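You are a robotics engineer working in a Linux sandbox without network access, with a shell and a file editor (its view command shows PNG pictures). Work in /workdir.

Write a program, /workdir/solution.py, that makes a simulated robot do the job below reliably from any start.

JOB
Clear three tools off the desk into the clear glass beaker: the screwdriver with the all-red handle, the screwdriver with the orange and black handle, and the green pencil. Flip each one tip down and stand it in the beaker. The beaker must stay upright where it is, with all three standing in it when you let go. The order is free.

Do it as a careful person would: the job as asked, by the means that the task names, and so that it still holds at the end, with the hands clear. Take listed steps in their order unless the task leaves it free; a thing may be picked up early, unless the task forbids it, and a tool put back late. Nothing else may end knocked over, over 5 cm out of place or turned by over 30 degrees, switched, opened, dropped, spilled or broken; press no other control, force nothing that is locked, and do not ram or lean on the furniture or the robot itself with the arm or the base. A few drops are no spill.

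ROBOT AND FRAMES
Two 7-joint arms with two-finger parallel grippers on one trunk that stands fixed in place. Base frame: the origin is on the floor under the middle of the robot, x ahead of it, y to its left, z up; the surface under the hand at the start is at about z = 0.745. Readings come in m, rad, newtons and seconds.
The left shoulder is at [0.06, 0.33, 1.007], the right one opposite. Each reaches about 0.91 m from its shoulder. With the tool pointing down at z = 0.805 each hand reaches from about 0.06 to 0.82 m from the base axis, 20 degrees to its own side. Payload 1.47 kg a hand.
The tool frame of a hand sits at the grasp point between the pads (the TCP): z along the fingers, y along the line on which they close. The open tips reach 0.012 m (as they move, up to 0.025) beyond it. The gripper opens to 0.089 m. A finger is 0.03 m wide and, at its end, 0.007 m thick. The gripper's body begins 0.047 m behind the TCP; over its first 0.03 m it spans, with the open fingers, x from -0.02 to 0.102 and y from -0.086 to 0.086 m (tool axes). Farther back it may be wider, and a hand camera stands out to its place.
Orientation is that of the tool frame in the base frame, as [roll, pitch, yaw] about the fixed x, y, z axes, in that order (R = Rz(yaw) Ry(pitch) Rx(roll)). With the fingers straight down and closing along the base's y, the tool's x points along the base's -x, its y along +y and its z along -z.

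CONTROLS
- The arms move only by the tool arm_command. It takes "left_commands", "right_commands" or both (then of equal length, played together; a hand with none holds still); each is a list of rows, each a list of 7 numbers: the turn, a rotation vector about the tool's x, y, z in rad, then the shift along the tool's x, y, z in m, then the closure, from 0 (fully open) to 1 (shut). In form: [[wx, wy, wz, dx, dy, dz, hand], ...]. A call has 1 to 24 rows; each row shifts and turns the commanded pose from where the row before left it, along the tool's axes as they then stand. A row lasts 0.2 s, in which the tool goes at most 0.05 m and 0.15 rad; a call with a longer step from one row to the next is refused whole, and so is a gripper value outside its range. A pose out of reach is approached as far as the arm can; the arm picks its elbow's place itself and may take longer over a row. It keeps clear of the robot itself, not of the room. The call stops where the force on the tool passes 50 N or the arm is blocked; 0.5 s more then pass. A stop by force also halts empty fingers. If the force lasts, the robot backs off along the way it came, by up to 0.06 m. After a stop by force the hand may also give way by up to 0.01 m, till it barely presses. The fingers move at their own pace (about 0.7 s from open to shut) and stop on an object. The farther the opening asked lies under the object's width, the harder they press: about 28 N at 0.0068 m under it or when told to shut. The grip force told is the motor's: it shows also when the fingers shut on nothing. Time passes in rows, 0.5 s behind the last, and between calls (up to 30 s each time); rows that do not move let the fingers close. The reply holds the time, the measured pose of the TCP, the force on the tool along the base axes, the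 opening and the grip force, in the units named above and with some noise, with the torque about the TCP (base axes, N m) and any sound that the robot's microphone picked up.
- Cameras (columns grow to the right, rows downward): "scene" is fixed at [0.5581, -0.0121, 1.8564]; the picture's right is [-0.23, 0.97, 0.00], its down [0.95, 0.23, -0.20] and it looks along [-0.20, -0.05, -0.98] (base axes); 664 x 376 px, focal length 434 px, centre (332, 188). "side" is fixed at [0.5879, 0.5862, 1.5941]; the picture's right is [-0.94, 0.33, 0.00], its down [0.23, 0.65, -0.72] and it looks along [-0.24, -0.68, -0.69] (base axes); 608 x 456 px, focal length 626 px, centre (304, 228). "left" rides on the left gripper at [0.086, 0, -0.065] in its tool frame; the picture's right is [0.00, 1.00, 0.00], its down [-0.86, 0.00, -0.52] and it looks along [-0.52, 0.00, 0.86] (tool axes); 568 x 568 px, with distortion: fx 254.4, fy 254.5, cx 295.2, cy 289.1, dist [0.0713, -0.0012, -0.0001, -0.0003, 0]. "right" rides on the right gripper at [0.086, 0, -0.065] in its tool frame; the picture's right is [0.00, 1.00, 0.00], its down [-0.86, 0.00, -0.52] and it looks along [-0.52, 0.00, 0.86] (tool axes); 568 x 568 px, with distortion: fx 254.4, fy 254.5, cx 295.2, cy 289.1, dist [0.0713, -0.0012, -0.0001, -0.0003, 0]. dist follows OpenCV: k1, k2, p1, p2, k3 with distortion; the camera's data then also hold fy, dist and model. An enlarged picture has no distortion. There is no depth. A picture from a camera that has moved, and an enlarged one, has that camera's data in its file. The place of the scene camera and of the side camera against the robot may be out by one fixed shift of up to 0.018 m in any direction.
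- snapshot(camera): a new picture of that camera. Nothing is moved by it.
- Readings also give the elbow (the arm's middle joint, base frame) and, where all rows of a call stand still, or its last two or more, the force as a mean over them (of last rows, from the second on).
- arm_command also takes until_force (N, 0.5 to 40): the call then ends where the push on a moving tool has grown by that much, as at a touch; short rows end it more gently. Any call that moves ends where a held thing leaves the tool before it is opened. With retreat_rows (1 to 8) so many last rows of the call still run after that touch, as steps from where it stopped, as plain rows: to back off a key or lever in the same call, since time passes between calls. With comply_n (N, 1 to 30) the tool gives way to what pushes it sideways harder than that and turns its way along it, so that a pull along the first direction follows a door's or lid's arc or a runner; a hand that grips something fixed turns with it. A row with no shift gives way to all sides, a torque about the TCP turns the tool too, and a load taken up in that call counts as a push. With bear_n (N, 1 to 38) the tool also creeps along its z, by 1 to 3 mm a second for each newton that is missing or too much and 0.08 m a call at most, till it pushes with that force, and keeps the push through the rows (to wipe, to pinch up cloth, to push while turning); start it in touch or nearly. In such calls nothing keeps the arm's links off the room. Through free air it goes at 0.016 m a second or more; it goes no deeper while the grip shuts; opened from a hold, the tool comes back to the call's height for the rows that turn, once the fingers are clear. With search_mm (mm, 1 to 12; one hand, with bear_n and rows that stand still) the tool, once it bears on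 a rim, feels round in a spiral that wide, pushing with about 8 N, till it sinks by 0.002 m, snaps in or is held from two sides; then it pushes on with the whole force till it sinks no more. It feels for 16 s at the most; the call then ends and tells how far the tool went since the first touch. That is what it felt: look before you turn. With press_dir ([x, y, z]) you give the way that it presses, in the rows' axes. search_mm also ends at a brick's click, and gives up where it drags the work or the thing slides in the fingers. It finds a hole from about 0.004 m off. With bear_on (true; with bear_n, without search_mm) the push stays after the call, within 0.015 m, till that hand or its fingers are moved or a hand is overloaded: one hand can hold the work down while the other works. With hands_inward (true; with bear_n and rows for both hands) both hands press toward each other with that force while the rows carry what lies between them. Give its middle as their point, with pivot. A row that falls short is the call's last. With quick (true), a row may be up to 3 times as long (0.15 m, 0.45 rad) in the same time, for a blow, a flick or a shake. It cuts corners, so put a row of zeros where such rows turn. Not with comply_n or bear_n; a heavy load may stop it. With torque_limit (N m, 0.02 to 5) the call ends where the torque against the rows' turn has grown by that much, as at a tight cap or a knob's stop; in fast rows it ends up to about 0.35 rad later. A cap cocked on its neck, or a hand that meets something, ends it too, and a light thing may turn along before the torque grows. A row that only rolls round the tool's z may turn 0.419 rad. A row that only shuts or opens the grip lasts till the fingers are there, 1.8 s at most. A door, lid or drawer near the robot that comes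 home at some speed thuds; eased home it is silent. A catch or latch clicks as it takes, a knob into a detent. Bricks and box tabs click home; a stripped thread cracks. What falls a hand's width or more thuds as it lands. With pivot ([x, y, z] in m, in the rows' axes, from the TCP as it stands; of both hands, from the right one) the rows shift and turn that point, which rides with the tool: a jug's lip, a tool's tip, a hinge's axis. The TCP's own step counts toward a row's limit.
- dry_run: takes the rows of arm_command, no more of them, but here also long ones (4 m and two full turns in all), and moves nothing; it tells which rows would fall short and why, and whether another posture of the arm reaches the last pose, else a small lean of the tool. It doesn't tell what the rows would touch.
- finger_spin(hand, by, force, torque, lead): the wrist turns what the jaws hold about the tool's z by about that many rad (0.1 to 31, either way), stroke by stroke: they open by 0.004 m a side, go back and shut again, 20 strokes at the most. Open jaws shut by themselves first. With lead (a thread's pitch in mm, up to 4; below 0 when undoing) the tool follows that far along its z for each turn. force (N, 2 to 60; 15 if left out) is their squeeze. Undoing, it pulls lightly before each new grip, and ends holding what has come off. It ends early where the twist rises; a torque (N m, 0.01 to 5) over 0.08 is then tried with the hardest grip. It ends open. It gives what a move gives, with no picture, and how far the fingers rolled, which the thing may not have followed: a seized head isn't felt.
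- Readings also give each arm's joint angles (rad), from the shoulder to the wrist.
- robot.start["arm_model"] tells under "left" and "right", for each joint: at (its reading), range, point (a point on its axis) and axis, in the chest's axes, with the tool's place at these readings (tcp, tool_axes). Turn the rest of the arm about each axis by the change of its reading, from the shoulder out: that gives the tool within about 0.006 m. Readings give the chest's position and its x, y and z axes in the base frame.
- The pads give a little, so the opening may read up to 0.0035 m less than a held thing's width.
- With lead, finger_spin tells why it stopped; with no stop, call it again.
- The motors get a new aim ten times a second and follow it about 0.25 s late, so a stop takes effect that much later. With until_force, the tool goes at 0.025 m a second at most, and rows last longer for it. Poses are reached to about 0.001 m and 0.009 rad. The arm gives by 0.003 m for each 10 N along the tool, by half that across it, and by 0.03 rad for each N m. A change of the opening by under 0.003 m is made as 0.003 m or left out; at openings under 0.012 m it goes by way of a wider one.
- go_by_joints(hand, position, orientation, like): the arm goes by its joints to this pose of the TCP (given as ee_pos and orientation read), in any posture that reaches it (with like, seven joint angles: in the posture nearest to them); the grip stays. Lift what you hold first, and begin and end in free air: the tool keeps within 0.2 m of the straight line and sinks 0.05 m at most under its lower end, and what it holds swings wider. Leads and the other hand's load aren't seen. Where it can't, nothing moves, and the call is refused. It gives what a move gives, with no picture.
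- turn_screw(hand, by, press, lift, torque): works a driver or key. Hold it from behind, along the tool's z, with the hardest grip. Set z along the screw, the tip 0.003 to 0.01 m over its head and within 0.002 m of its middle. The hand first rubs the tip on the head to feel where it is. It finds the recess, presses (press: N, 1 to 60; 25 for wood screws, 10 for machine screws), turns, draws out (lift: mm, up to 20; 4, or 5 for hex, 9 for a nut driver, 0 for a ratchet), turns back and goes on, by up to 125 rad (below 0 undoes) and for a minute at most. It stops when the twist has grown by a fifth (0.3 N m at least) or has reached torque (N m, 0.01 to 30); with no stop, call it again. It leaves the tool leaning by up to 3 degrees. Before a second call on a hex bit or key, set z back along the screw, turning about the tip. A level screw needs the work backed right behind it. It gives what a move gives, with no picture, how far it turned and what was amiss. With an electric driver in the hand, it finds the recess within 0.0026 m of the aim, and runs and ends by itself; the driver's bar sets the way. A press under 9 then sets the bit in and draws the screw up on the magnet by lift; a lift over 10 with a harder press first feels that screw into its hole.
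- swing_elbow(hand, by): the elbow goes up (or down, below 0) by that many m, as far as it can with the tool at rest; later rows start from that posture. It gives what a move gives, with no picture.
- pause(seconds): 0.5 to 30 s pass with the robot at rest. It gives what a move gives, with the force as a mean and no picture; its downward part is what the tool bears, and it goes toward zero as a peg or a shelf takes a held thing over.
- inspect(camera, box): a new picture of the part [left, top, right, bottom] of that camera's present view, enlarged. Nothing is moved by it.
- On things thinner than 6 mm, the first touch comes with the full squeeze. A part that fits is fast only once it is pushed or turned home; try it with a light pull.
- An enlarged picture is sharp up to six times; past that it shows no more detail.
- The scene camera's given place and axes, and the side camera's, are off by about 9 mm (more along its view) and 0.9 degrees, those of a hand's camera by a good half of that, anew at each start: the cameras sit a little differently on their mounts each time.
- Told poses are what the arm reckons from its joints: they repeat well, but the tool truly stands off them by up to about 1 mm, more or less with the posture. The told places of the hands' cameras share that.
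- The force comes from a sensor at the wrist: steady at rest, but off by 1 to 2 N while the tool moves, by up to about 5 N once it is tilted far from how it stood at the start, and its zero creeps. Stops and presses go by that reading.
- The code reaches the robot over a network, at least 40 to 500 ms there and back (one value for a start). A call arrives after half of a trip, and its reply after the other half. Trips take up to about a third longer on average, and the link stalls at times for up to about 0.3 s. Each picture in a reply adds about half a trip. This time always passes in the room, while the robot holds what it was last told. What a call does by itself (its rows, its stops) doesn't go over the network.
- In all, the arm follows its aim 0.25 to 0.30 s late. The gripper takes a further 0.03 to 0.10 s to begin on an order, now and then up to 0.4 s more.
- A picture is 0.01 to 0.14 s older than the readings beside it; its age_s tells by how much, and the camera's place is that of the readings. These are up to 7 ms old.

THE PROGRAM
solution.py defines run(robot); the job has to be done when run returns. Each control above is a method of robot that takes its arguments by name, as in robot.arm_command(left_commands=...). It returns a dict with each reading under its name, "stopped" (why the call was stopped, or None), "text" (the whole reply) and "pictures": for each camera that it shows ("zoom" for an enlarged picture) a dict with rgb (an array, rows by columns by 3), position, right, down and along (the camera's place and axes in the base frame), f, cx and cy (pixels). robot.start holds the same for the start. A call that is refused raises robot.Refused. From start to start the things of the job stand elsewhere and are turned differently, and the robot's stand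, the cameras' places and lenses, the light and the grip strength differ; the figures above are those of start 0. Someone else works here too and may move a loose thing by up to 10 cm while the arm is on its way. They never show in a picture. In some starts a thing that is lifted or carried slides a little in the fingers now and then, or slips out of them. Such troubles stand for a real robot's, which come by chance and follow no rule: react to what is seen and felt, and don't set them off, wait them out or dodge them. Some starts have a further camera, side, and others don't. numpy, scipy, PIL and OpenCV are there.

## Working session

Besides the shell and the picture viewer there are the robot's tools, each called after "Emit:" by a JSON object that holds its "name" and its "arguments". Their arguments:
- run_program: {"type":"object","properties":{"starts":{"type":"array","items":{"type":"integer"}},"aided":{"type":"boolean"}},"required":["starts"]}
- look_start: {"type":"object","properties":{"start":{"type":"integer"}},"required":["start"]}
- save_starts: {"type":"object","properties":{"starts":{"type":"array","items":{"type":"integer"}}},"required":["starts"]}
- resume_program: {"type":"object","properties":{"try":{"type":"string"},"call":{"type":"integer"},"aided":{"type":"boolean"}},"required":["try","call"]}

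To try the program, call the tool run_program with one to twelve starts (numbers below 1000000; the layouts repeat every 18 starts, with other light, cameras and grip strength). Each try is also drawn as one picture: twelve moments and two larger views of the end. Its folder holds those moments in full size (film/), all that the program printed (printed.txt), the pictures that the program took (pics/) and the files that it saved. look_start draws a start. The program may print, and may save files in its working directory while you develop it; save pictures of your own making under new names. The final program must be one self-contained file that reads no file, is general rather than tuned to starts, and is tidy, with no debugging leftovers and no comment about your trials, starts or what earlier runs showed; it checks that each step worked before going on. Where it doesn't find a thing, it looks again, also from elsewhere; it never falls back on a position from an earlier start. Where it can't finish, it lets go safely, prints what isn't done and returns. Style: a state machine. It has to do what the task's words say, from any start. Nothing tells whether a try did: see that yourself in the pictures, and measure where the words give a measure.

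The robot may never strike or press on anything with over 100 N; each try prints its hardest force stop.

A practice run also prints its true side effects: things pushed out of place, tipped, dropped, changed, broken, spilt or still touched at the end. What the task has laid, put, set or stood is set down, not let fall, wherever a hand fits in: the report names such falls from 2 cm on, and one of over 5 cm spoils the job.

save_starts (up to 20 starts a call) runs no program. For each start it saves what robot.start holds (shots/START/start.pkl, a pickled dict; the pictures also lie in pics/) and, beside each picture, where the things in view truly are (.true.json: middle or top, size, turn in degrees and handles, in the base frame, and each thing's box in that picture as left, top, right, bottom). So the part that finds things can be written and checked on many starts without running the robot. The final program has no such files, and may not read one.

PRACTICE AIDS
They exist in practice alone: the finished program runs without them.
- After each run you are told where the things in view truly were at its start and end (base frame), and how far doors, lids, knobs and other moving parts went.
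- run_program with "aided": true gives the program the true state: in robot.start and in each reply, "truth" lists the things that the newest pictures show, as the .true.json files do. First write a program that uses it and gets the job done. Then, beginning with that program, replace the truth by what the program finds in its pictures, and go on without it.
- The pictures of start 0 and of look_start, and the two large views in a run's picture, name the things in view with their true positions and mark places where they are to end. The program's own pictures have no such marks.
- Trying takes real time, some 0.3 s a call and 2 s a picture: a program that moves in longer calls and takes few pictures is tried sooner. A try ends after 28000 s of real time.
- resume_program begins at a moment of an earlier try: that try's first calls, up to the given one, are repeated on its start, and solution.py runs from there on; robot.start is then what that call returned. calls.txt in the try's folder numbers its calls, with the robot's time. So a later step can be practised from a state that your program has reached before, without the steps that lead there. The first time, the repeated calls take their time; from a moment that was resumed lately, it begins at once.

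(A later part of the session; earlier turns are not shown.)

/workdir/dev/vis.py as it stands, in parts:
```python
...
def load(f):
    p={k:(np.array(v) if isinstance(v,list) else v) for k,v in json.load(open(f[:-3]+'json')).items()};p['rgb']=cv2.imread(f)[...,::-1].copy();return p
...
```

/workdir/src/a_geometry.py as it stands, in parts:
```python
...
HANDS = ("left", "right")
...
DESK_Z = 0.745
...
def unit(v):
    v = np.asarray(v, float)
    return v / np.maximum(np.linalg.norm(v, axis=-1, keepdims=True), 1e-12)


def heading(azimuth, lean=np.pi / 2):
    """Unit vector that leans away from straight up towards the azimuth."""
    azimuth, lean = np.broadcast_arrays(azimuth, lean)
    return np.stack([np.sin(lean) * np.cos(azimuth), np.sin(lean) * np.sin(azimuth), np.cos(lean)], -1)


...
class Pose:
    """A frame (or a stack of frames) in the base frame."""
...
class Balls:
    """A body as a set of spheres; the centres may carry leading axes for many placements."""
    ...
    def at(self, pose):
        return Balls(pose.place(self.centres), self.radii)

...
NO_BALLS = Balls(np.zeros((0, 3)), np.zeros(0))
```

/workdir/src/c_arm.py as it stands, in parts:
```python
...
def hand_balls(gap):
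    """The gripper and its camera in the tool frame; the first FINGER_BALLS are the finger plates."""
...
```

```bash
cd /workdir; cat > src/d_camera.py <<'E'


# ------------------------------------------------------------------ pictures

def smoothstep(value, low, high):
    return np.clip((value - low) / (high - low), 0, 1)


class Lens:
    """What is learnt about one camera: how it sits on its mount and how it renders the desk's colour."""

    def __init__(self):
        self.offset = np.zeros(6)
        self.wood = None


class Picture:
    """An image with its camera's data, and the robot's body as it stood at that time."""

    def __init__(self, data, lens, body=NO_BALLS, own=NO_BALLS):
        self.rgb = np.asarray(data["rgb"])[..., :3]
        self.lens, self.body, self.own = lens, body, own
        self.told = Pose(np.array(data["position"], float),
                         Rotation.from_matrix(np.array([data["right"], data["down"], data["along"]]).T).as_matrix())
        self.focal = np.array([data["f"], data.get("fy", data["f"])], float)
        self.centre = np.array([data["cx"], data["cy"]], float) - 0.5
        self.radial = np.asarray(data["dist"], float)[:2] if "dist" in data else np.zeros(2)
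        self.size = np.array(self.rgb.shape[1::-1])
        self.maps = {}

    def camera(self, offset=None):
        offset = self.lens.offset if offset is None else offset
        return Pose(self.told.p + self.told.R @ offset[:3], self.told.R @ Rotation.from_rotvec(offset[3:]).as_matrix())

    def stretch(self, flat):
        square = np.minimum((flat ** 2).sum(-1, keepdims=True), 9)
        return 1 + square * (self.radial[0] + square * self.radial[1])

    def project(self, points):
        camera = self.camera()
        local = (points - camera.p) @ camera.R
        flat = local[..., :2] / np.maximum(local[..., 2:], 1e-4)
        return self.centre + self.focal * flat * self.stretch(flat)

    def rays(self, pixels, offset=None):
        flat = seen = (pixels - self.centre) / self.focal
        for _ in range(6):
            flat = seen / self.stretch(flat)
        camera = self.camera(offset)
        return camera.p, np.concatenate([flat, np.ones_like(flat[..., :1])], -1) @ camera.R.T

    def on_plane(self, pixels, height, offset=None):
        eye, rays = self.rays(pixels, offset)
        return eye + rays * (height - eye[2]) / np.minimum(rays[..., 2:], -1e-6)

    def inside(self, pixels, border=1):
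        return ((pixels >= border) & (pixels <= self.size - 1 - border)).all(-1)

    def sample(self, image, points):
        """The image's values at the places of these points (at least two axes of points); zero outside."""
        pixels = np.clip(self.project(points), -10, 1e4).astype(np.float32)
        values = cv2.remap(image, pixels.reshape(-1, pixels.shape[-2], 2), None, cv2.INTER_LINEAR)
        return values.reshape(pixels.shape[:-1] + image.shape[2:])

    def sees(self, points, others=NO_BALLS):
        """Which points lie in the picture with nothing known in front of them."""
        return self.inside(self.project(points)) & ~hidden(self.camera().p, points, self.body + self.own + others)

    def uncovered(self):
        """1 where the camera's own hand is not in the way."""
        if "uncovered" not in self.maps:
            grid = np.stack(np.meshgrid(np.arange(2, self.size[0], 4), np.arange(2, self.size[1], 4)), -1)
            eye, rays = self.rays(grid.astype(float))
            covered = hidden(eye, eye + unit(rays), Balls(self.own.centres, self.own.radii + 0.004))
            self.maps["uncovered"] = cv2.resize((~covered).astype(np.float32), tuple(self.size))
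        return self.maps["uncovered"]

    def shades(self):
        """Log ratios red to green and green to blue, and the log brightness."""
        if "shades" not in self.maps:
            red, green, blue = np.moveaxis(np.log(cv2.GaussianBlur(self.rgb.astype(np.float32), (0, 0), 0.6) + 6), 2, 0)
            self.maps["shades"] = red - green, green - blue, np.maximum(red, green)
        return self.maps["shades"]


def hidden(eye, points, balls):
    """Which points have one of the spheres between them and the eye."""
    rays = points - eye
    length = np.linalg.norm(rays, axis=-1, keepdims=True)
    centres = balls.centres - eye
    along = (rays / length) @ centres.T
    return ((along > 0) & (along < length) & ((centres ** 2).sum(1) - along ** 2 < balls.radii ** 2)).any(-1)


def plane_grid(low, high, step, height):
    x, y = np.meshgrid(np.arange(low[0], high[0], step), np.arange(low[1], high[1], step), indexing="ij")
    return np.stack([x, y, np.full_like(x, height)], -1)


def grain_map(picture, grid):
    """The wood's grain as seen from straight above, and where the picture shows bare wood."""
    warm, yellow, light = picture.shades()
    wood = ((warm > 0.08) & (warm < 0.6) & (yellow > 0.1) & (light > 4.2) & (light < 5.54)).astype(np.float32)
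    valid = picture.sample(wood * picture.uncovered(), grid) > 0.9
    valid &= picture.camera().p[2] - DESK_Z > 0.65 * np.linalg.norm(grid - picture.camera().p, axis=-1)
    grey = picture.sample(np.log(picture.rgb.astype(np.float32).mean(2) + 6), grid)
    weight = valid.astype(np.float32)
    mean = cv2.GaussianBlur(grey * weight, (0, 0), 3) / (cv2.GaussianBlur(weight, (0, 0), 3) + 1e-6)
    return np.clip(cv2.GaussianBlur((grey - mean) * weight, (0, 0), 0.7), -0.08, 0.08), valid


def grain_matches(first, second, reach, half=22):
    """Patches of one grain map found again in another: place, shift, and a matrix of how sure the shift is."""
    found = []
    both = cv2.blur((first[1] & second[1]).astype(np.float32), (2 * half + 1,) * 2)
    edge = half + reach
    for i in range(edge, both.shape[0] - edge, half):
        for j in range(edge, both.shape[1] - edge, half):
            if both[i, j] < 0.9:
                continue
            match = cv2.matchTemplate(second[0][i - edge:i + edge + 1, j - edge:j + edge + 1],
                                      first[0][i - half:i + half + 1, j - half:j + half + 1], cv2.TM_CCOEFF_NORMED)
            a, b = np.unravel_index(np.argmax(match), match.shape)
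            if match[a, b] < 0.55 or min(a, b) == 0 or max(a, b) == 2 * reach:
                continue
            m = match[a - 1:a + 2, b - 1:b + 2].astype(float)
            slope = np.array([m[2, 1] - m[0, 1], m[1, 2] - m[1, 0]]) / 2
            twist = (m[0, 2] + m[2, 0] - m[0, 0] - m[2, 2]) / 4
            curve = np.array([[2 * m[1, 1] - m[0, 1] - m[2, 1], twist], [twist, 2 * m[1, 1] - m[1, 0] - m[1, 2]]])
            if np.linalg.eigvalsh(curve)[0] > 0.004:
                shift = np.array([a, b]) - reach + np.clip(np.linalg.solve(curve, slope), -1, 1)
                found.append(((i, j), shift, np.linalg.cholesky(curve).T))
    return found


def calibrate(pictures, lenses):
    """Finds the mounts' offsets that make the desk's grain agree between all pictures."""
    step = 0.0013
    grid = plane_grid((0.15, -0.42), (0.62, 0.62), step, DESK_Z)
    spread = np.tile([0.005] * 3 + [0.009] * 3, len(lenses))
    count = 0
    for reach in (22, 8, 4):
        maps = [grain_map(picture, grid) for picture in pictures]
        pairs = []
        for a, first in enumerate(pictures):
            for b, second in enumerate(pictures[:a]):
                found = grain_matches(maps[a], maps[b], reach)
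                if found:
                    here = np.array([grid[place] for place, _, _ in found])
                    there = here + step * np.array([[*shift, 0] for _, shift, _ in found])
                    pairs.append((first, first.project(here), second, second.project(there),
                                  np.array([sure for _, _, sure in found])))
        if not pairs:
            break

        def misfits(values):
            offsets = {id(lens): offset for lens, offset in zip(lenses, (values * spread).reshape(-1, 6))}
            parts = [0.5 * values]
            for first, here, second, there, sure in pairs:
                apart = (first.on_plane(here, DESK_Z, offsets[id(first.lens)])
                         - second.on_plane(there, DESK_Z, offsets[id(second.lens)]))
                parts.append((sure @ apart[:, :2, None]).ravel() / (0.25 * step))
            return np.concatenate(parts)

        values = np.concatenate([lens.offset for lens in lenses]) / spread
        values = least_squares(misfits, values, loss="soft_l1").x
        fit = least_squares(misfits, values, loss="cauchy")
        for lens, offset in zip(lenses, (fit.x * spread).reshape(-1, 6)):
            lens.offset = offset
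        count = int((np.abs(fit.fun[len(spread):]) < 1).sum() // 2)
    for lens in lenses:
        shades = [np.stack([picture.sample(shade, grid)[valid] for shade in picture.shades()], 1)
                  for picture, (_, valid) in zip(pictures, maps) if picture.lens is lens]
        if sum(map(len, shades)) > 1000:
            lens.wood = np.median(np.concatenate(shades), 0)
    return count
E
cat > dev/common.py <<'E'
import pickle,time,glob,json,os,sys
for f in sorted(glob.glob('src/[a-e]_*.py')): exec(open(f).read())
np.set_printoptions(precision=4,suppress=True,linewidth=200)
NAMES={'pencil':'pencil','red screwdriver':'insulated screwdriver','orange screwdriver':'cross screwdriver'}
def survey_pics(path):
    L=pickle.load(open(path,'rb'));lens={h:Lens() for h in HANDS};out=[];T={}
    for note,cam,data,truth,hands in L:
        for t in truth:T.setdefault(t['name'],t)
        if cam in HANDS:
            p,R,g=hands[cam];hb=hand_balls(g);hb=hb[hb.centres[:,0]<0.04]
            pic=Picture(data,lens[cam],NO_BALLS,hb.at(Pose(p,R)));pic.cam=cam;pic.note=note;pic.truth={t['name']:t for t in truth};out.append(pic)
    return out,lens,T
def true_lying(t):
    L={'p':0.172,'i':0.19,'c':0.204}[t['name'][0]]
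    u=heading(np.radians(t['yaw']-(90 if t['name'][0]=='i' else 0)))
    return np.array(t['centre'])+u*L/2,-u
E
cat > dev/t6.py <<'E'
exec(open('dev/common.py').read())
for s in (1,2,3,5,7,10,14,15,17):
    P,lens,T=survey_pics(f'runs/006_start{s}/log.pkl')
    t=time.time();n=calibrate(P[:6],list(lens.values()))
    print(s,n,'%.1fs'%(time.time()-t),[(l.offset*1000).round(1) for l in lens.values()],[l.wood.round(2) for l in lens.values()])
    for h,sub in(('left',P[:3]),('right',P[3:6])):
        o=lens[h].offset.copy();lens[h].offset=np.zeros(6);n=calibrate(sub,[lens[h]]);print('     alone',n,((lens[h].offset-o)*1000).round(1))
E
python3 dev/t6.py
```

```text
1 1245 4.7s [array([ 3.8, -4.7,  3.2, -5.8,  7.4,  4. ]), array([ 3.7, -3.6,  1.5,  3.6, -5.7, -1.3])] [array([0.25, 0.35, 5.16], dtype=float32), array([0.24, 0.36, 5.17], dtype=float32)]
     alone 312 [-0.1 -1.7  1.5 -3.7 -0.9  5.2]
     alone 307 [-0.3  0.7 -1.1  1.5  0.4  1.5]
2 1173 4.5s [array([ -1.1,   0.3,  10.3,   5.9,  -7.5, -10.1]), array([ 2.1,  3. ,  2.6, -7.9, -3.1, -6. ])] [array([0.2 , 0.34, 5.35], dtype=float32), array([0.23, 0.38, 5.26], dtype=float32)]
     alone 321 [-0.  -1.2  0.6 -2.4 -0.7  4.8]
     alone 289 [ 0.7  2.2 -0.4  4.6 -2.7  9. ]
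3 1399 4.6s [array([-3.7,  2. ,  5.8,  4.6,  1.9,  5.5]), array([  3. ,  -0.2, -11.9,   8.7,  -0.5,  -2. ])] [array([0.22, 0.35, 5.19], dtype=float32), array([0.2 , 0.37, 5.27], dtype=float32)]
     alone 373 [ 0.1 -0.7  0.7 -1.4 -0.9  3.8]
     alone 239 [ 0.2  1.6  1.2  2.8 -1.3  7.8]
5 1187 4.5s [array([-1. ,  1.5, -0.1, -4. ,  2.4,  1.4]), array([ 0.3, -3.7, -2.1,  7.6, -1.9, -2.5])] [array([0.23, 0.36, 5.27], dtype=float32), array([0.22, 0.39, 5.38], dtype=float32)]
     alone 335 [  0.2   2.2   2.9   3.8   0.3 -10.1]
     alone 194 [-0.6 -0.1  3.3 -0.5  1.6  0.3]
7 1308 4.7s [array([-0.8, -1.6, -1.2,  4.2, -0.1,  4.3]), array([ 1. , -2.7,  8.7, -5.8,  2.9, -3.7])] [array([0.26, 0.38, 5.34], dtype=float32), array([0.27, 0.39, 5.22], dtype=float32)]
     alone 330 [ 0.2 -0.8  1.2 -1.7 -1.   3.3]
     alone 297 [ 0.1  0.9 -0.7  1.8 -1.2  4.7]
10 1420 4.7s [array([-0.1,  0.5,  1. , -8.8,  0.3, 17. ]), array([ 2. ,  6.4, -2.1,  8.3, -6.9, 19.5])] [array([0.31, 0.45, 5.34], dtype=float32), array([0.26, 0.43, 5.23], dtype=float32)]
     alone 332 [-0.4  1.4  4.1  2.4  1.  -8. ]
     alone 298 [ 0.3  1.1  0.7  2.2 -1.1  4.1]
14 1095 4.6s [array([-0.6,  5. ,  3.4,  1.5,  4.2, -0.1]), array([-1.4, -8.9, -0. , -0.1, -2.2, -0.9])] [array([0.24, 0.37, 5.31], dtype=float32), array([0.21, 0.4 , 5.3 ], dtype=float32)]
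     alone 334 [-0.  -0.7 -0.6 -1.3 -0.1  2.5]
     alone 179 [ 0.4  0.1  0.8  0.1 -0.7  1.2]
15 1123 4.4s [array([ 0.2, -4.8,  3.8,  5.3,  8.2, -2.6]), array([  1.6,   0.4,  -8.5,  -2.9, -16.6,   2.5])] [array([0.28, 0.41, 5.21], dtype=float32), array([0.25, 0.44, 5.16], dtype=float32)]
     alone 307 [-0.3  0.2  0.3  0.2  0.7 -1.3]
     alone 272 [-0.2 -0.5  1.9 -1.3  0.6 -0.4]
17 971 4.1s [array([ 0.5,  0.5,  2.8, -2.5,  2.2,  4.2]), array([-0.7,  0.8,  4.3,  7.5,  0.7, -1.6])] [array([0.24, 0.37, 5.3 ], dtype=float32), array([0.26, 0.4 , 5.34], dtype=float32)]
     alone 350 [-0.2  0.4 -0.5  0.7  1.1 -3. ]
     alone 123 [ 0.  -0.1  0.8 -0.1  0.2 -1.5]
```

```bash
cd /workdir && ls -la . src dev runs && cat src/a_geometry.py src/c_arm.py
```

```text
.:
total 56
drwxr-xr-x  8 agent agent  4096 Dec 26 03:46 .
drwxr-xr-x 22 root  root   4096 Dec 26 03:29 ..
drwxr-xr-x  2 agent agent  4096 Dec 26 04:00 dev
drwxr-xr-x  2 agent agent  4096 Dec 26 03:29 pics
drwxr-xr-x 15 agent agent  4096 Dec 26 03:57 runs
drwxr-xr-x 20 agent agent  4096 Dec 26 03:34 shots
-rw-r--r--  1 agent agent 22008 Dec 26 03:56 solution.py
drwxr-xr-x  2 agent agent  4096 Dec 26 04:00 src
drwxr-xr-x  3 agent agent  4096 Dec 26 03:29 start0

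dev:
total 11184
drwxr-xr-x 2 agent agent    4096 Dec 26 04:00 .
drwxr-xr-x 8 agent agent    4096 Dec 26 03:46 ..
-rw-r--r-- 1 agent agent    1592 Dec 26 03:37 base.py
-rw-r--r-- 1 agent agent     912 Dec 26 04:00 common.py
-rw-r--r-- 1 agent agent    9866 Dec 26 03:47 exp1.py
-rw-r--r-- 1 agent agent    9242 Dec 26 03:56 exp1b.py
-rw-r--r-- 1 agent agent    1097 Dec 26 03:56 exp2.py
-rw-r--r-- 1 agent agent    2290 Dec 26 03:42 kin.py
-rw-r--r-- 1 agent agent     937 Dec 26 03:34 list.py
-rw-r--r-- 1 agent agent 2737384 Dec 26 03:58 m.png
-rw-r--r-- 1 agent agent  882518 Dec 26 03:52 m2.png
-rw-r--r-- 1 agent agent     546 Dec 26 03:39 mont.py
-rw-r--r-- 1 agent agent 2632204 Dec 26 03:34 scenes0.png
-rw-r--r-- 1 agent agent 2485709 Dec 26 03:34 scenes1.png
-rw-r--r-- 1 agent agent 2617572 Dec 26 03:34 scenes2.png
-rw-r--r-- 1 agent agent     964 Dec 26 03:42 t1.py
-rw-r--r-- 1 agent agent     660 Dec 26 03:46 t2.py
-rw-r--r-- 1 agent agent     441 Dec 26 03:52 t3.py
-rw-r--r-- 1 agent agent     919 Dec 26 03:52 t4.py
-rw-r--r-- 1 agent agent    1196 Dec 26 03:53 t5.py
-rw-r--r-- 1 agent agent     505 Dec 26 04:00 t6.py
-rw-r--r-- 1 agent agent    1098 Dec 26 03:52 vis.py

runs:
total 60
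drwxr-xr-x 15 agent agent 4096 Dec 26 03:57 .
drwxr-xr-x  8 agent agent 4096 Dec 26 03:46 ..
drwxr-xr-x  4 agent agent 4096 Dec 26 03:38 002_start0
drwxr-xr-x  4 agent agent 4096 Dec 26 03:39 003_start0
drwxr-xr-x  4 agent agent 4096 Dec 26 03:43 004_start0
drwxr-xr-x  4 agent agent 4096 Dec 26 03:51 005_start0
drwxr-xr-x  4 agent agent 4096 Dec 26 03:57 006_start1
drwxr-xr-x  4 agent agent 4096 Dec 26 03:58 006_start10
drwxr-xr-x  4 agent agent 4096 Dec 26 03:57 006_start14
drwxr-xr-x  4 agent agent 4096 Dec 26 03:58 006_start15
drwxr-xr-x  4 agent agent 4096 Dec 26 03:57 006_start17
drwxr-xr-x  4 agent agent 4096 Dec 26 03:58 006_start2
drwxr-xr-x  4 agent agent 4096 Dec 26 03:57 006_start3
drwxr-xr-x  4 agent agent 4096 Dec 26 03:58 006_start5
drwxr-xr-x  4 agent agent 4096 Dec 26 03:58 006_start7

src:
total 32
drwxr-xr-x 2 agent agent 4096 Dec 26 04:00 .
drwxr-xr-x 8 agent agent 4096 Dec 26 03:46 ..
-rw-r--r-- 1 agent agent 3954 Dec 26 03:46 a_geometry.py
-rw-r--r-- 1 agent agent 7709 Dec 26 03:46 c_arm.py
-rw-r--r-- 1 agent agent 8858 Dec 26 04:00 d_camera.py
"""Stands two screwdrivers and a pencil tip down in a glass beaker."""
import warnings
from dataclasses import dataclass

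import cv2
import numpy as np
from scipy.optimize import least_squares
from scipy.spatial.transform import Rotation

HANDS = ("left", "right")
UP = np.array([0.0, 0.0, 1.0])
DESK_Z = 0.745
FULL_GAP = 0.0887
CAMERA_IN_HAND = np.array([0.086, 0.0, -0.065])
CAMERA_AXES_IN_HAND = np.array([[0.0, -0.856, -0.517], [1.0, 0.0, 0.0], [0.0, -0.517, 0.856]])

BEAKER_RADIUS = 0.035
BEAKER_INSIDE = 0.0325
RIM_Z = DESK_Z + 0.11
FLOOR_Z = DESK_Z + 0.005


class Trouble(Exception):
    """A step did not work out; the state machine decides what comes next."""


# ------------------------------------------------------------------ geometry

def unit(v):
    v = np.asarray(v, float)
    return v / np.maximum(np.linalg.norm(v, axis=-1, keepdims=True), 1e-12)


def heading(azimuth, lean=np.pi / 2):
    """Unit vector that leans away from straight up towards the azimuth."""
    azimuth, lean = np.broadcast_arrays(azimuth, lean)
    return np.stack([np.sin(lean) * np.cos(azimuth), np.sin(lean) * np.sin(azimuth), np.cos(lean)], -1)


def frame(z, x):
    """Rotation with the given z axis and its x axis as near to x as possible."""
    z = unit(z)
    x = unit(x - z * np.sum(x * z, -1, keepdims=True))
    return np.stack([x, np.cross(z, x), z], -1)


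def turn(axis, angle):
    skew = np.cross(np.eye(3), axis)
    angle = np.asarray(angle, float)[..., None, None]
    return np.eye(3) + np.sin(angle) * skew + (1 - np.cos(angle)) * (skew @ skew)


def rotvec(matrix):
    return Rotation.from_matrix(matrix).as_rotvec()


def wrap(angle):
    return (angle + np.pi) % (2 * np.pi) - np.pi


@dataclass
class Pose:
    """A frame (or a stack of frames) in the base frame."""
    p: np.ndarray
    R: np.ndarray

    def __getitem__(self, index):
        return Pose(self.p[index], self.R[index])

    def shifted(self, by):
        return Pose(self.p + by, self.R)

    def place(self, points):
        return self.p[..., None, :] + points @ np.swapaxes(self.R, -1, -2)

    def towards(self, other, share):
        swing = Rotation.from_rotvec(share * rotvec(self.R.T @ other.R)).as_matrix()
        return Pose(self.p + share * (other.p - self.p), self.R @ swing)

    def steps_to(self, other, shift, angle):
        count = max(np.linalg.norm(other.p - self.p) / shift, np.linalg.norm(rotvec(self.R.T @ other.R)) / angle)
        count = max(1, int(np.ceil(count)))
        return [self.towards(other, (i + 1) / count) for i in range(count)]


def stacked(poses):
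    return Pose(np.array([pose.p for pose in poses]), np.array([pose.R for pose in poses]))


@dataclass
class Balls:
    """A body as a set of spheres; the centres may carry leading axes for many placements."""
    centres: np.ndarray
    radii: np.ndarray

    def __add__(self, other):
        return Balls(np.concatenate([self.centres, other.centres], -2), np.concatenate([self.radii, other.radii]))

    def __getitem__(self, which):
        return Balls(self.centres[..., which, :], self.radii[which])

    def at(self, pose):
        return Balls(pose.place(self.centres), self.radii)

    def gap_to(self, other):
        """Smallest distance to one fixed set of spheres, for each placement."""
        if not len(other.radii):
            return np.ones(self.centres.shape[:-2])
        flat = self.centres.reshape(-1, 3).astype(np.float32)
        fixed = other.centres.astype(np.float32)
        nearest = np.empty(len(flat), np.float32)
        for i in range(0, len(flat), 20000):
            part = flat[i:i + 20000]
            squares = (fixed ** 2).sum(1)[:, None] + (part ** 2).sum(1) - 2 * fixed @ part.T
            nearest[i:i + 20000] = (np.sqrt(np.maximum(squares, 0)) - other.radii[:, None].astype(np.float32)).min(0)
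        return (nearest.reshape(self.centres.shape[:-1]) - self.radii).min(-1)


NO_BALLS = Balls(np.zeros((0, 3)), np.zeros(0))


# ------------------------------------------------------------------ the robot's body

def finger_reach(gap):
    """How far the finger tips stand beyond the TCP; they swing forward as they shut."""
    return np.sqrt(0.055 ** 2 - (gap / 2 - 0.009) ** 2) - 0.030


def hand_balls(gap):
    """The gripper and its camera in the tool frame; the first FINGER_BALLS are the finger plates."""
    tip, half = finger_reach(gap), gap / 2
    rows = [(x, side * (half + 0.005), tip - back, 0.0065)
            for side in (-1, 1) for x in (-0.01, 0.0, 0.01) for back in (0.005, 0.016, 0.028)]
    for side in (-1, 1):
        rows += [(x, side * (half + 0.007), tip - 0.045, 0.012) for x in (-0.006, 0.006)]
        rows += [(0, side * (half + 0.022), tip - 0.058, 0.011), (0, side * (half + 0.035), tip - 0.07, 0.012),
                 (0, side * (half / 2 + 0.04), -0.066, 0.012), (0, side * 0.026, -0.072, 0.027),
                 (0, side * 0.021, -0.1, 0.031), (0, side * 0.012, -0.13, 0.036)]
        rows += [(x, side * y, -0.056, 0.011) for x in (-0.015, 0.015) for y in (0.013, 0.04)]
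    rows += [(0, 0, -0.072, 0.027), (-0.043, 0, -0.1, 0.026), (0.046, 0, -0.117, 0.009), (0.06, 0, -0.108, 0.009),
             (0.074, 0, -0.098, 0.009), (0.092, 0, -0.078, 0.022), (0, 0, -0.165, 0.046), (0, 0, -0.205, 0.042),
             (0, 0, -0.245, 0.045)]
    rows = np.array(rows)
    return Balls(rows[:, :3], rows[:, 3])


FINGER_BALLS = 18


class Arm:
    """Kinematics of one arm, from the model that the robot gives."""

    def __init__(self, start, hand):
        model = start["arm_model"][hand]
        origin, axes = np.array(start["chest position"]), np.array(start["chest axes"])
        self.zero = np.array(model["at"])
        self.low, self.high = np.array(model["range"]).T
        self.points = origin + np.array(model["point"]) @ axes
        self.axes = unit(np.array(model["axis"]) @ axes)
        self.tcp = origin + np.array(model["tcp"]) @ axes
        self.tool = Rotation.from_matrix((np.array(model["tool_axes"]) @ axes).T).as_matrix()
        upright, points, axes = self.forward(np.zeros((1, 7)))
        self.shoulder = points[0, 0]
        self.upper, self.fore = points[0, 3] - self.shoulder, points[0, 4] - points[0, 3]
        self.last, self.upright = upright.p[0] - points[0, 4], upright.R[0]
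        self.signs = np.sign(axes[0].sum(1))

    def forward(self, joints):
        """Tool poses, and a point and the direction of each joint's axis, for rows of joint angles."""
        R, t = np.tile(np.eye(3), (len(joints), 1, 1)), np.zeros((len(joints), 3))
        points, axes = [], []
        for j in range(7):
            points.append(R @ self.points[j] + t)
            axes.append(R @ self.axes[j])
            R = R @ turn(self.axes[j], joints[:, j] - self.zero[j])
            t = points[-1] - R @ self.points[j]
        return Pose(R @ self.tcp + t, R @ self.tool), np.stack(points, 1), np.stack(axes, 1)

    def pose(self, joints):
        return self.forward(joints[None])[0][0]

    def postures(self, pose, margin=0.2):
        """All sets of joint angles that reach the pose, in steps of the last joint (closed form)."""
        side = np.array([0.0, 1.0, 0.0])
        roll = np.tile(np.arange(self.low[6] + margin, self.high[6] - margin, 0.06), 2)
        branch = np.repeat([1.0, -1.0], len(roll) // 2)
        wrist_axes = pose.R @ self.upright.T @ turn(UP, -roll)
        reach = pose.p - wrist_axes @ self.last - self.shoulder
        a, b = np.linalg.norm(self.upper), np.linalg.norm(self.fore)
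        cosine = ((reach ** 2).sum(1) - a * a - b * b) / (2 * a * b)
        bend = (np.arccos(np.clip(cosine, -1, 1)) + np.arctan2(self.upper[0], self.upper[2])
                - np.arctan2(self.fore[0], self.fore[2]))
        folded = self.upper + turn(side, bend) @ self.fore
        slant = bend - np.arctan2(folded[:, 0], folded[:, 2])
        along, hinge = unit(reach), wrist_axes[:, :, 1]
        share = (along * hinge).sum(1)
        across = hinge - share[:, None] * along
        swivel = -share / (np.linalg.norm(across, axis=1) * np.tan(slant) + 1e-12)
        across = unit(across)
        sine = branch * np.sqrt(np.maximum(1 - swivel ** 2, 0))
        out = swivel[:, None] * across + sine[:, None] * np.cross(along, across)
        forearm = np.cos(slant)[:, None] * along + np.sin(slant)[:, None] * out
        elbow_axis = np.cross(along, out)
        fore_axes = np.stack([np.cross(elbow_axis, forearm), elbow_axis, forearm], -1)
        U, W = fore_axes @ turn(side, -bend), np.swapaxes(fore_axes, 1, 2) @ wrist_axes
        joints = np.stack([np.arctan2(U[:, 1, 2], U[:, 0, 2]), np.arccos(np.clip(U[:, 2, 2], -1, 1)),
                           np.arctan2(U[:, 2, 1], -U[:, 2, 0]), bend, np.arctan2(-W[:, 0, 1], W[:, 1, 1]),
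                           np.arctan2(-W[:, 2, 0], W[:, 2, 2]), roll], 1)
        joints = joints[(np.abs(cosine) < 0.93) & (np.abs(swivel) < 1)]
        mirrored = wrap(joints * [1, -1, 1, 1, 1, 1, 1] + [np.pi, 0, np.pi, 0, 0, 0, 0])
        joints = np.concatenate([joints, mirrored]) * self.signs
        return joints[self.room_left(joints) > margin]

    def room_left(self, joints):
        return np.minimum(joints - self.low, self.high - joints).min(-1)

    def awkwardness(self, joints):
        """Low for a raised elbow, an unturned wrist and joints far from their ends."""
        near_end = np.maximum(0.6 - np.minimum(joints - self.low, self.high - joints), 0)
        return (0.25 * joints[:, 0] ** 2 + 0.6 * joints[:, 2] ** 2 + 0.1 * joints[:, 4] ** 2
                + 1.5 * np.maximum(0.5 - joints[:, 5], 0) + 4 * (near_end ** 2).sum(1))

    def follow(self, joints, poses):
        """Joint angles (postures x poses x 7) along a tool path, and which postures get through."""
        track, fine = [], np.ones(len(joints), bool)
        for pose in poses:
            before = joints
            for _ in range(3):
                tool, points, axes = self.forward(joints)
                error = np.c_[pose.p - tool.p, 0.3 * rotvec(pose.R @ np.swapaxes(tool.R, 1, 2))]
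                J = np.concatenate([np.cross(axes, tool.p[:, None] - points), 0.3 * axes], 2)
                damped = np.swapaxes(J, 1, 2) @ J + 1e-4 * np.eye(6)
                joints = joints + (J @ np.linalg.solve(damped, error[..., None]))[..., 0]
            fine &= ((np.linalg.norm(error, axis=1) < 0.002) & (self.room_left(joints) > 0.1)
                     & (np.abs(joints - before).max(1) < 0.35))
            track.append(joints)
        return np.stack(track, 1), fine

    def links(self, joints):
        """Tool poses and the spheres of the links; the first WRIST_BALLS lie beyond the forearm's bend."""
        tool, points, axes = self.forward(joints)
        shoulder, top, elbow, wrist = points[:, 0], points[:, 2], points[:, 3], points[:, 4]
        knee = wrist + axes[:, 4] * ((elbow - wrist) * axes[:, 4]).sum(1, keepdims=True)
        neck = tool.p - 0.22 * tool.R[:, :, 2]
        chain = [(wrist, neck, 0.5, 0.05), (wrist, knee, 0.0, 0.062), (wrist, knee, 0.2, 0.055),
                 (wrist, knee, 0.4, 0.055), (wrist, knee, 0.6, 0.06), (wrist, knee, 0.8, 0.07),
                 (knee, elbow, 0.5, 0.08), (knee, elbow, 1.0, 0.085), (top, shoulder, 0.2, 0.07),
                 (top, shoulder, 0.5, 0.07), (top, shoulder, 0.8, 0.09)]
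        centres = np.stack([a + share * (b - a) for a, b, share, _ in chain], 1)
        return tool, Balls(centres, np.array([link[3] for link in chain]))

    def column(self):
        drops = np.array([0.0, 0.06, 0.12, 0.18, 0.24])
        return Balls(self.shoulder - drops[:, None] * UP, np.array([0.1, 0.08, 0.065, 0.065, 0.07]))


WRIST_BALLS = 4
```

```bash
cd /workdir && cat src/d_camera.py dev/common.py dev/mont.py
```

```text
# ------------------------------------------------------------------ pictures

def smoothstep(value, low, high):
    return np.clip((value - low) / (high - low), 0, 1)


class Lens:
    """What is learnt about one camera: how it sits on its mount and how it renders the desk's colour."""

    def __init__(self):
        self.offset = np.zeros(6)
        self.wood = None


class Picture:
    """An image with its camera's data, and the robot's body as it stood at that time."""

    def __init__(self, data, lens, body=NO_BALLS, own=NO_BALLS):
        self.rgb = np.asarray(data["rgb"])[..., :3]
        self.lens, self.body, self.own = lens, body, own
        self.told = Pose(np.array(data["position"], float),
                         Rotation.from_matrix(np.array([data["right"], data["down"], data["along"]]).T).as_matrix())
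        self.focal = np.array([data["f"], data.get("fy", data["f"])], float)
        self.centre = np.array([data["cx"], data["cy"]], float) - 0.5
        self.radial = np.asarray(data["dist"], float)[:2] if "dist" in data else np.zeros(2)
        self.size = np.array(self.rgb.shape[1::-1])
        self.maps = {}

    def camera(self, offset=None):
        offset = self.lens.offset if offset is None else offset
        return Pose(self.told.p + self.told.R @ offset[:3], self.told.R @ Rotation.from_rotvec(offset[3:]).as_matrix())

    def stretch(self, flat):
        square = np.minimum((flat ** 2).sum(-1, keepdims=True), 9)
        return 1 + square * (self.radial[0] + square * self.radial[1])

    def project(self, points):
        camera = self.camera()
        local = (points - camera.p) @ camera.R
        flat = local[..., :2] / np.maximum(local[..., 2:], 1e-4)
        return self.centre + self.focal * flat * self.stretch(flat)

    def rays(self, pixels, offset=None):
        flat = seen = (pixels - self.centre) / self.focal
        for _ in range(6):
            flat = seen / self.stretch(flat)
        camera = self.camera(offset)
        return camera.p, np.concatenate([flat, np.ones_like(flat[..., :1])], -1) @ camera.R.T

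    def on_plane(self, pixels, height, offset=None):
        eye, rays = self.rays(pixels, offset)
        return eye + rays * (height - eye[2]) / np.minimum(rays[..., 2:], -1e-6)

    def inside(self, pixels, border=1):
        return ((pixels >= border) & (pixels <= self.size - 1 - border)).all(-1)

    def sample(self, image, points):
        """The image's values at the places of these points (at least two axes of points); zero outside."""
        pixels = np.clip(self.project(points), -10, 1e4).astype(np.float32)
        values = cv2.remap(image, pixels.reshape(-1, pixels.shape[-2], 2), None, cv2.INTER_LINEAR)
        return values.reshape(pixels.shape[:-1] + image.shape[2:])

    def sees(self, points, others=NO_BALLS):
        """Which points lie in the picture with nothing known in front of them."""
        return self.inside(self.project(points)) & ~hidden(self.camera().p, points, self.body + self.own + others)

    def uncovered(self):
        """1 where the camera's own hand is not in the way."""
        if "uncovered" not in self.maps:
            grid = np.stack(np.meshgrid(np.arange(2, self.size[0], 4), np.arange(2, self.size[1], 4)), -1)
            eye, rays = self.rays(grid.astype(float))
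            covered = hidden(eye, eye + unit(rays), Balls(self.own.centres, self.own.radii + 0.004))
            self.maps["uncovered"] = cv2.resize((~covered).astype(np.float32), tuple(self.size))
        return self.maps["uncovered"]

    def shades(self):
        """Log ratios red to green and green to blue, and the log brightness."""
        if "shades" not in self.maps:
            red, green, blue = np.moveaxis(np.log(cv2.GaussianBlur(self.rgb.astype(np.float32), (0, 0), 0.6) + 6), 2, 0)
            self.maps["shades"] = red - green, green - blue, np.maximum(red, green)
        return self.maps["shades"]


def hidden(eye, points, balls):
    """Which points have one of the spheres between them and the eye."""
    rays = points - eye
    length = np.linalg.norm(rays, axis=-1, keepdims=True)
    centres = balls.centres - eye
    along = (rays / length) @ centres.T
    return ((along > 0) & (along < length) & ((centres ** 2).sum(1) - along ** 2 < balls.radii ** 2)).any(-1)


def plane_grid(low, high, step, height):
    x, y = np.meshgrid(np.arange(low[0], high[0], step), np.arange(low[1], high[1], step), indexing="ij")
    return np.stack([x, y, np.full_like(x, height)], -1)


def grain_map(picture, grid):
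    """The wood's grain as seen from straight above, and where the picture shows bare wood."""
    warm, yellow, light = picture.shades()
    wood = ((warm > 0.08) & (warm < 0.6) & (yellow > 0.1) & (light > 4.2) & (light < 5.54)).astype(np.float32)
    valid = picture.sample(wood * picture.uncovered(), grid) > 0.9
    valid &= picture.camera().p[2] - DESK_Z > 0.65 * np.linalg.norm(grid - picture.camera().p, axis=-1)
    grey = picture.sample(np.log(picture.rgb.astype(np.float32).mean(2) + 6), grid)
    weight = valid.astype(np.float32)
    mean = cv2.GaussianBlur(grey * weight, (0, 0), 3) / (cv2.GaussianBlur(weight, (0, 0), 3) + 1e-6)
    return np.clip(cv2.GaussianBlur((grey - mean) * weight, (0, 0), 0.7), -0.08, 0.08), valid


def grain_matches(first, second, reach, half=22):
    """Patches of one grain map found again in another: place, shift, and a matrix of how sure the shift is."""
    found = []
    both = cv2.blur((first[1] & second[1]).astype(np.float32), (2 * half + 1,) * 2)
    edge = half + reach
    for i in range(edge, both.shape[0] - edge, half):
        for j in range(edge, both.shape[1] - edge, half):
            if both[i, j] < 0.9:
                continue
            match = cv2.matchTemplate(second[0][i - edge:i + edge + 1, j - edge:j + edge + 1],
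                                      first[0][i - half:i + half + 1, j - half:j + half + 1], cv2.TM_CCOEFF_NORMED)
            a, b = np.unravel_index(np.argmax(match), match.shape)
            if match[a, b] < 0.55 or min(a, b) == 0 or max(a, b) == 2 * reach:
                continue
            m = match[a - 1:a + 2, b - 1:b + 2].astype(float)
            slope = np.array([m[2, 1] - m[0, 1], m[1, 2] - m[1, 0]]) / 2
            twist = (m[0, 2] + m[2, 0] - m[0, 0] - m[2, 2]) / 4
            curve = np.array([[2 * m[1, 1] - m[0, 1] - m[2, 1], twist], [twist, 2 * m[1, 1] - m[1, 0] - m[1, 2]]])
            if np.linalg.eigvalsh(curve)[0] > 0.004:
                shift = np.array([a, b]) - reach + np.clip(np.linalg.solve(curve, slope), -1, 1)
                found.append(((i, j), shift, np.linalg.cholesky(curve).T))
    return found


def calibrate(pictures, lenses):
    """Finds the mounts' offsets that make the desk's grain agree between all pictures."""
    step = 0.0013
    grid = plane_grid((0.15, -0.42), (0.62, 0.62), step, DESK_Z)
    spread = np.tile([0.005] * 3 + [0.009] * 3, len(lenses))
    count = 0
    for reach in (22, 8, 4):
        maps = [grain_map(picture, grid) for picture in pictures]
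        pairs = []
        for a, first in enumerate(pictures):
            for b, second in enumerate(pictures[:a]):
                found = grain_matches(maps[a], maps[b], reach)
                if found:
                    here = np.array([grid[place] for place, _, _ in found])
                    there = here + step * np.array([[*shift, 0] for _, shift, _ in found])
                    pairs.append((first, first.project(here), second, second.project(there),
                                  np.array([sure for _, _, sure in found])))
        if not pairs:
            break

        def misfits(values):
            offsets = {id(lens): offset for lens, offset in zip(lenses, (values * spread).reshape(-1, 6))}
            parts = [0.5 * values]
            for first, here, second, there, sure in pairs:
                apart = (first.on_plane(here, DESK_Z, offsets[id(first.lens)])
                         - second.on_plane(there, DESK_Z, offsets[id(second.lens)]))
                parts.append((sure @ apart[:, :2, None]).ravel() / (0.25 * step))
            return np.concatenate(parts)

        values = np.concatenate([lens.offset for lens in lenses]) / spread
        values = least_squares(misfits, values, loss="soft_l1").x
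        fit = least_squares(misfits, values, loss="cauchy")
        for lens, offset in zip(lenses, (fit.x * spread).reshape(-1, 6)):
            lens.offset = offset
        count = int((np.abs(fit.fun[len(spread):]) < 1).sum() // 2)
    for lens in lenses:
        shades = [np.stack([picture.sample(shade, grid)[valid] for shade in picture.shades()], 1)
                  for picture, (_, valid) in zip(pictures, maps) if picture.lens is lens]
        if sum(map(len, shades)) > 1000:
            lens.wood = np.median(np.concatenate(shades), 0)
    return count
import pickle,time,glob,json,os,sys
for f in sorted(glob.glob('src/[a-e]_*.py')): exec(open(f).read())
np.set_printoptions(precision=4,suppress=True,linewidth=200)
NAMES={'pencil':'pencil','red screwdriver':'insulated screwdriver','orange screwdriver':'cross screwdriver'}
def survey_pics(path):
    L=pickle.load(open(path,'rb'));lens={h:Lens() for h in HANDS};out=[];T={}
    for note,cam,data,truth,hands in L:
        for t in truth:T.setdefault(t['name'],t)
        if cam in HANDS:
            p,R,g=hands[cam];hb=hand_balls(g);hb=hb[hb.centres[:,0]<0.04]
            pic=Picture(data,lens[cam],NO_BALLS,hb.at(Pose(p,R)));pic.cam=cam;pic.note=note;pic.truth={t['name']:t for t in truth};out.append(pic)
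    return out,lens,T
def true_lying(t):
    L={'p':0.172,'i':0.19,'c':0.204}[t['name'][0]]
    u=heading(np.radians(t['yaw']-(90 if t['name'][0]=='i' else 0)))
    return np.array(t['centre'])+u*L/2,-u
import sys
from PIL import Image, ImageDraw
out=sys.argv[1]; cols=int(sys.argv[2]); sc=float(sys.argv[3]); fs=sys.argv[4:]
ims=[Image.open(f).convert('RGB') for f in fs]
ims=[i.resize((int(i.width*sc),int(i.height*sc)),Image.LANCZOS) for i in ims]
w=max(i.width for i in ims);h=max(i.height for i in ims)
M=Image.new('RGB',(w*cols,h*((len(ims)+cols-1)//cols)))
for j,im in enumerate(ims):
    ImageDraw.Draw(im).text((3,3),'/'.join(fs[j].split('/')[-3:]).replace('pics/',''),fill=(255,255,0))
    M.paste(im,((j%cols)*w,(j//cols)*h))
M.save(out)
```

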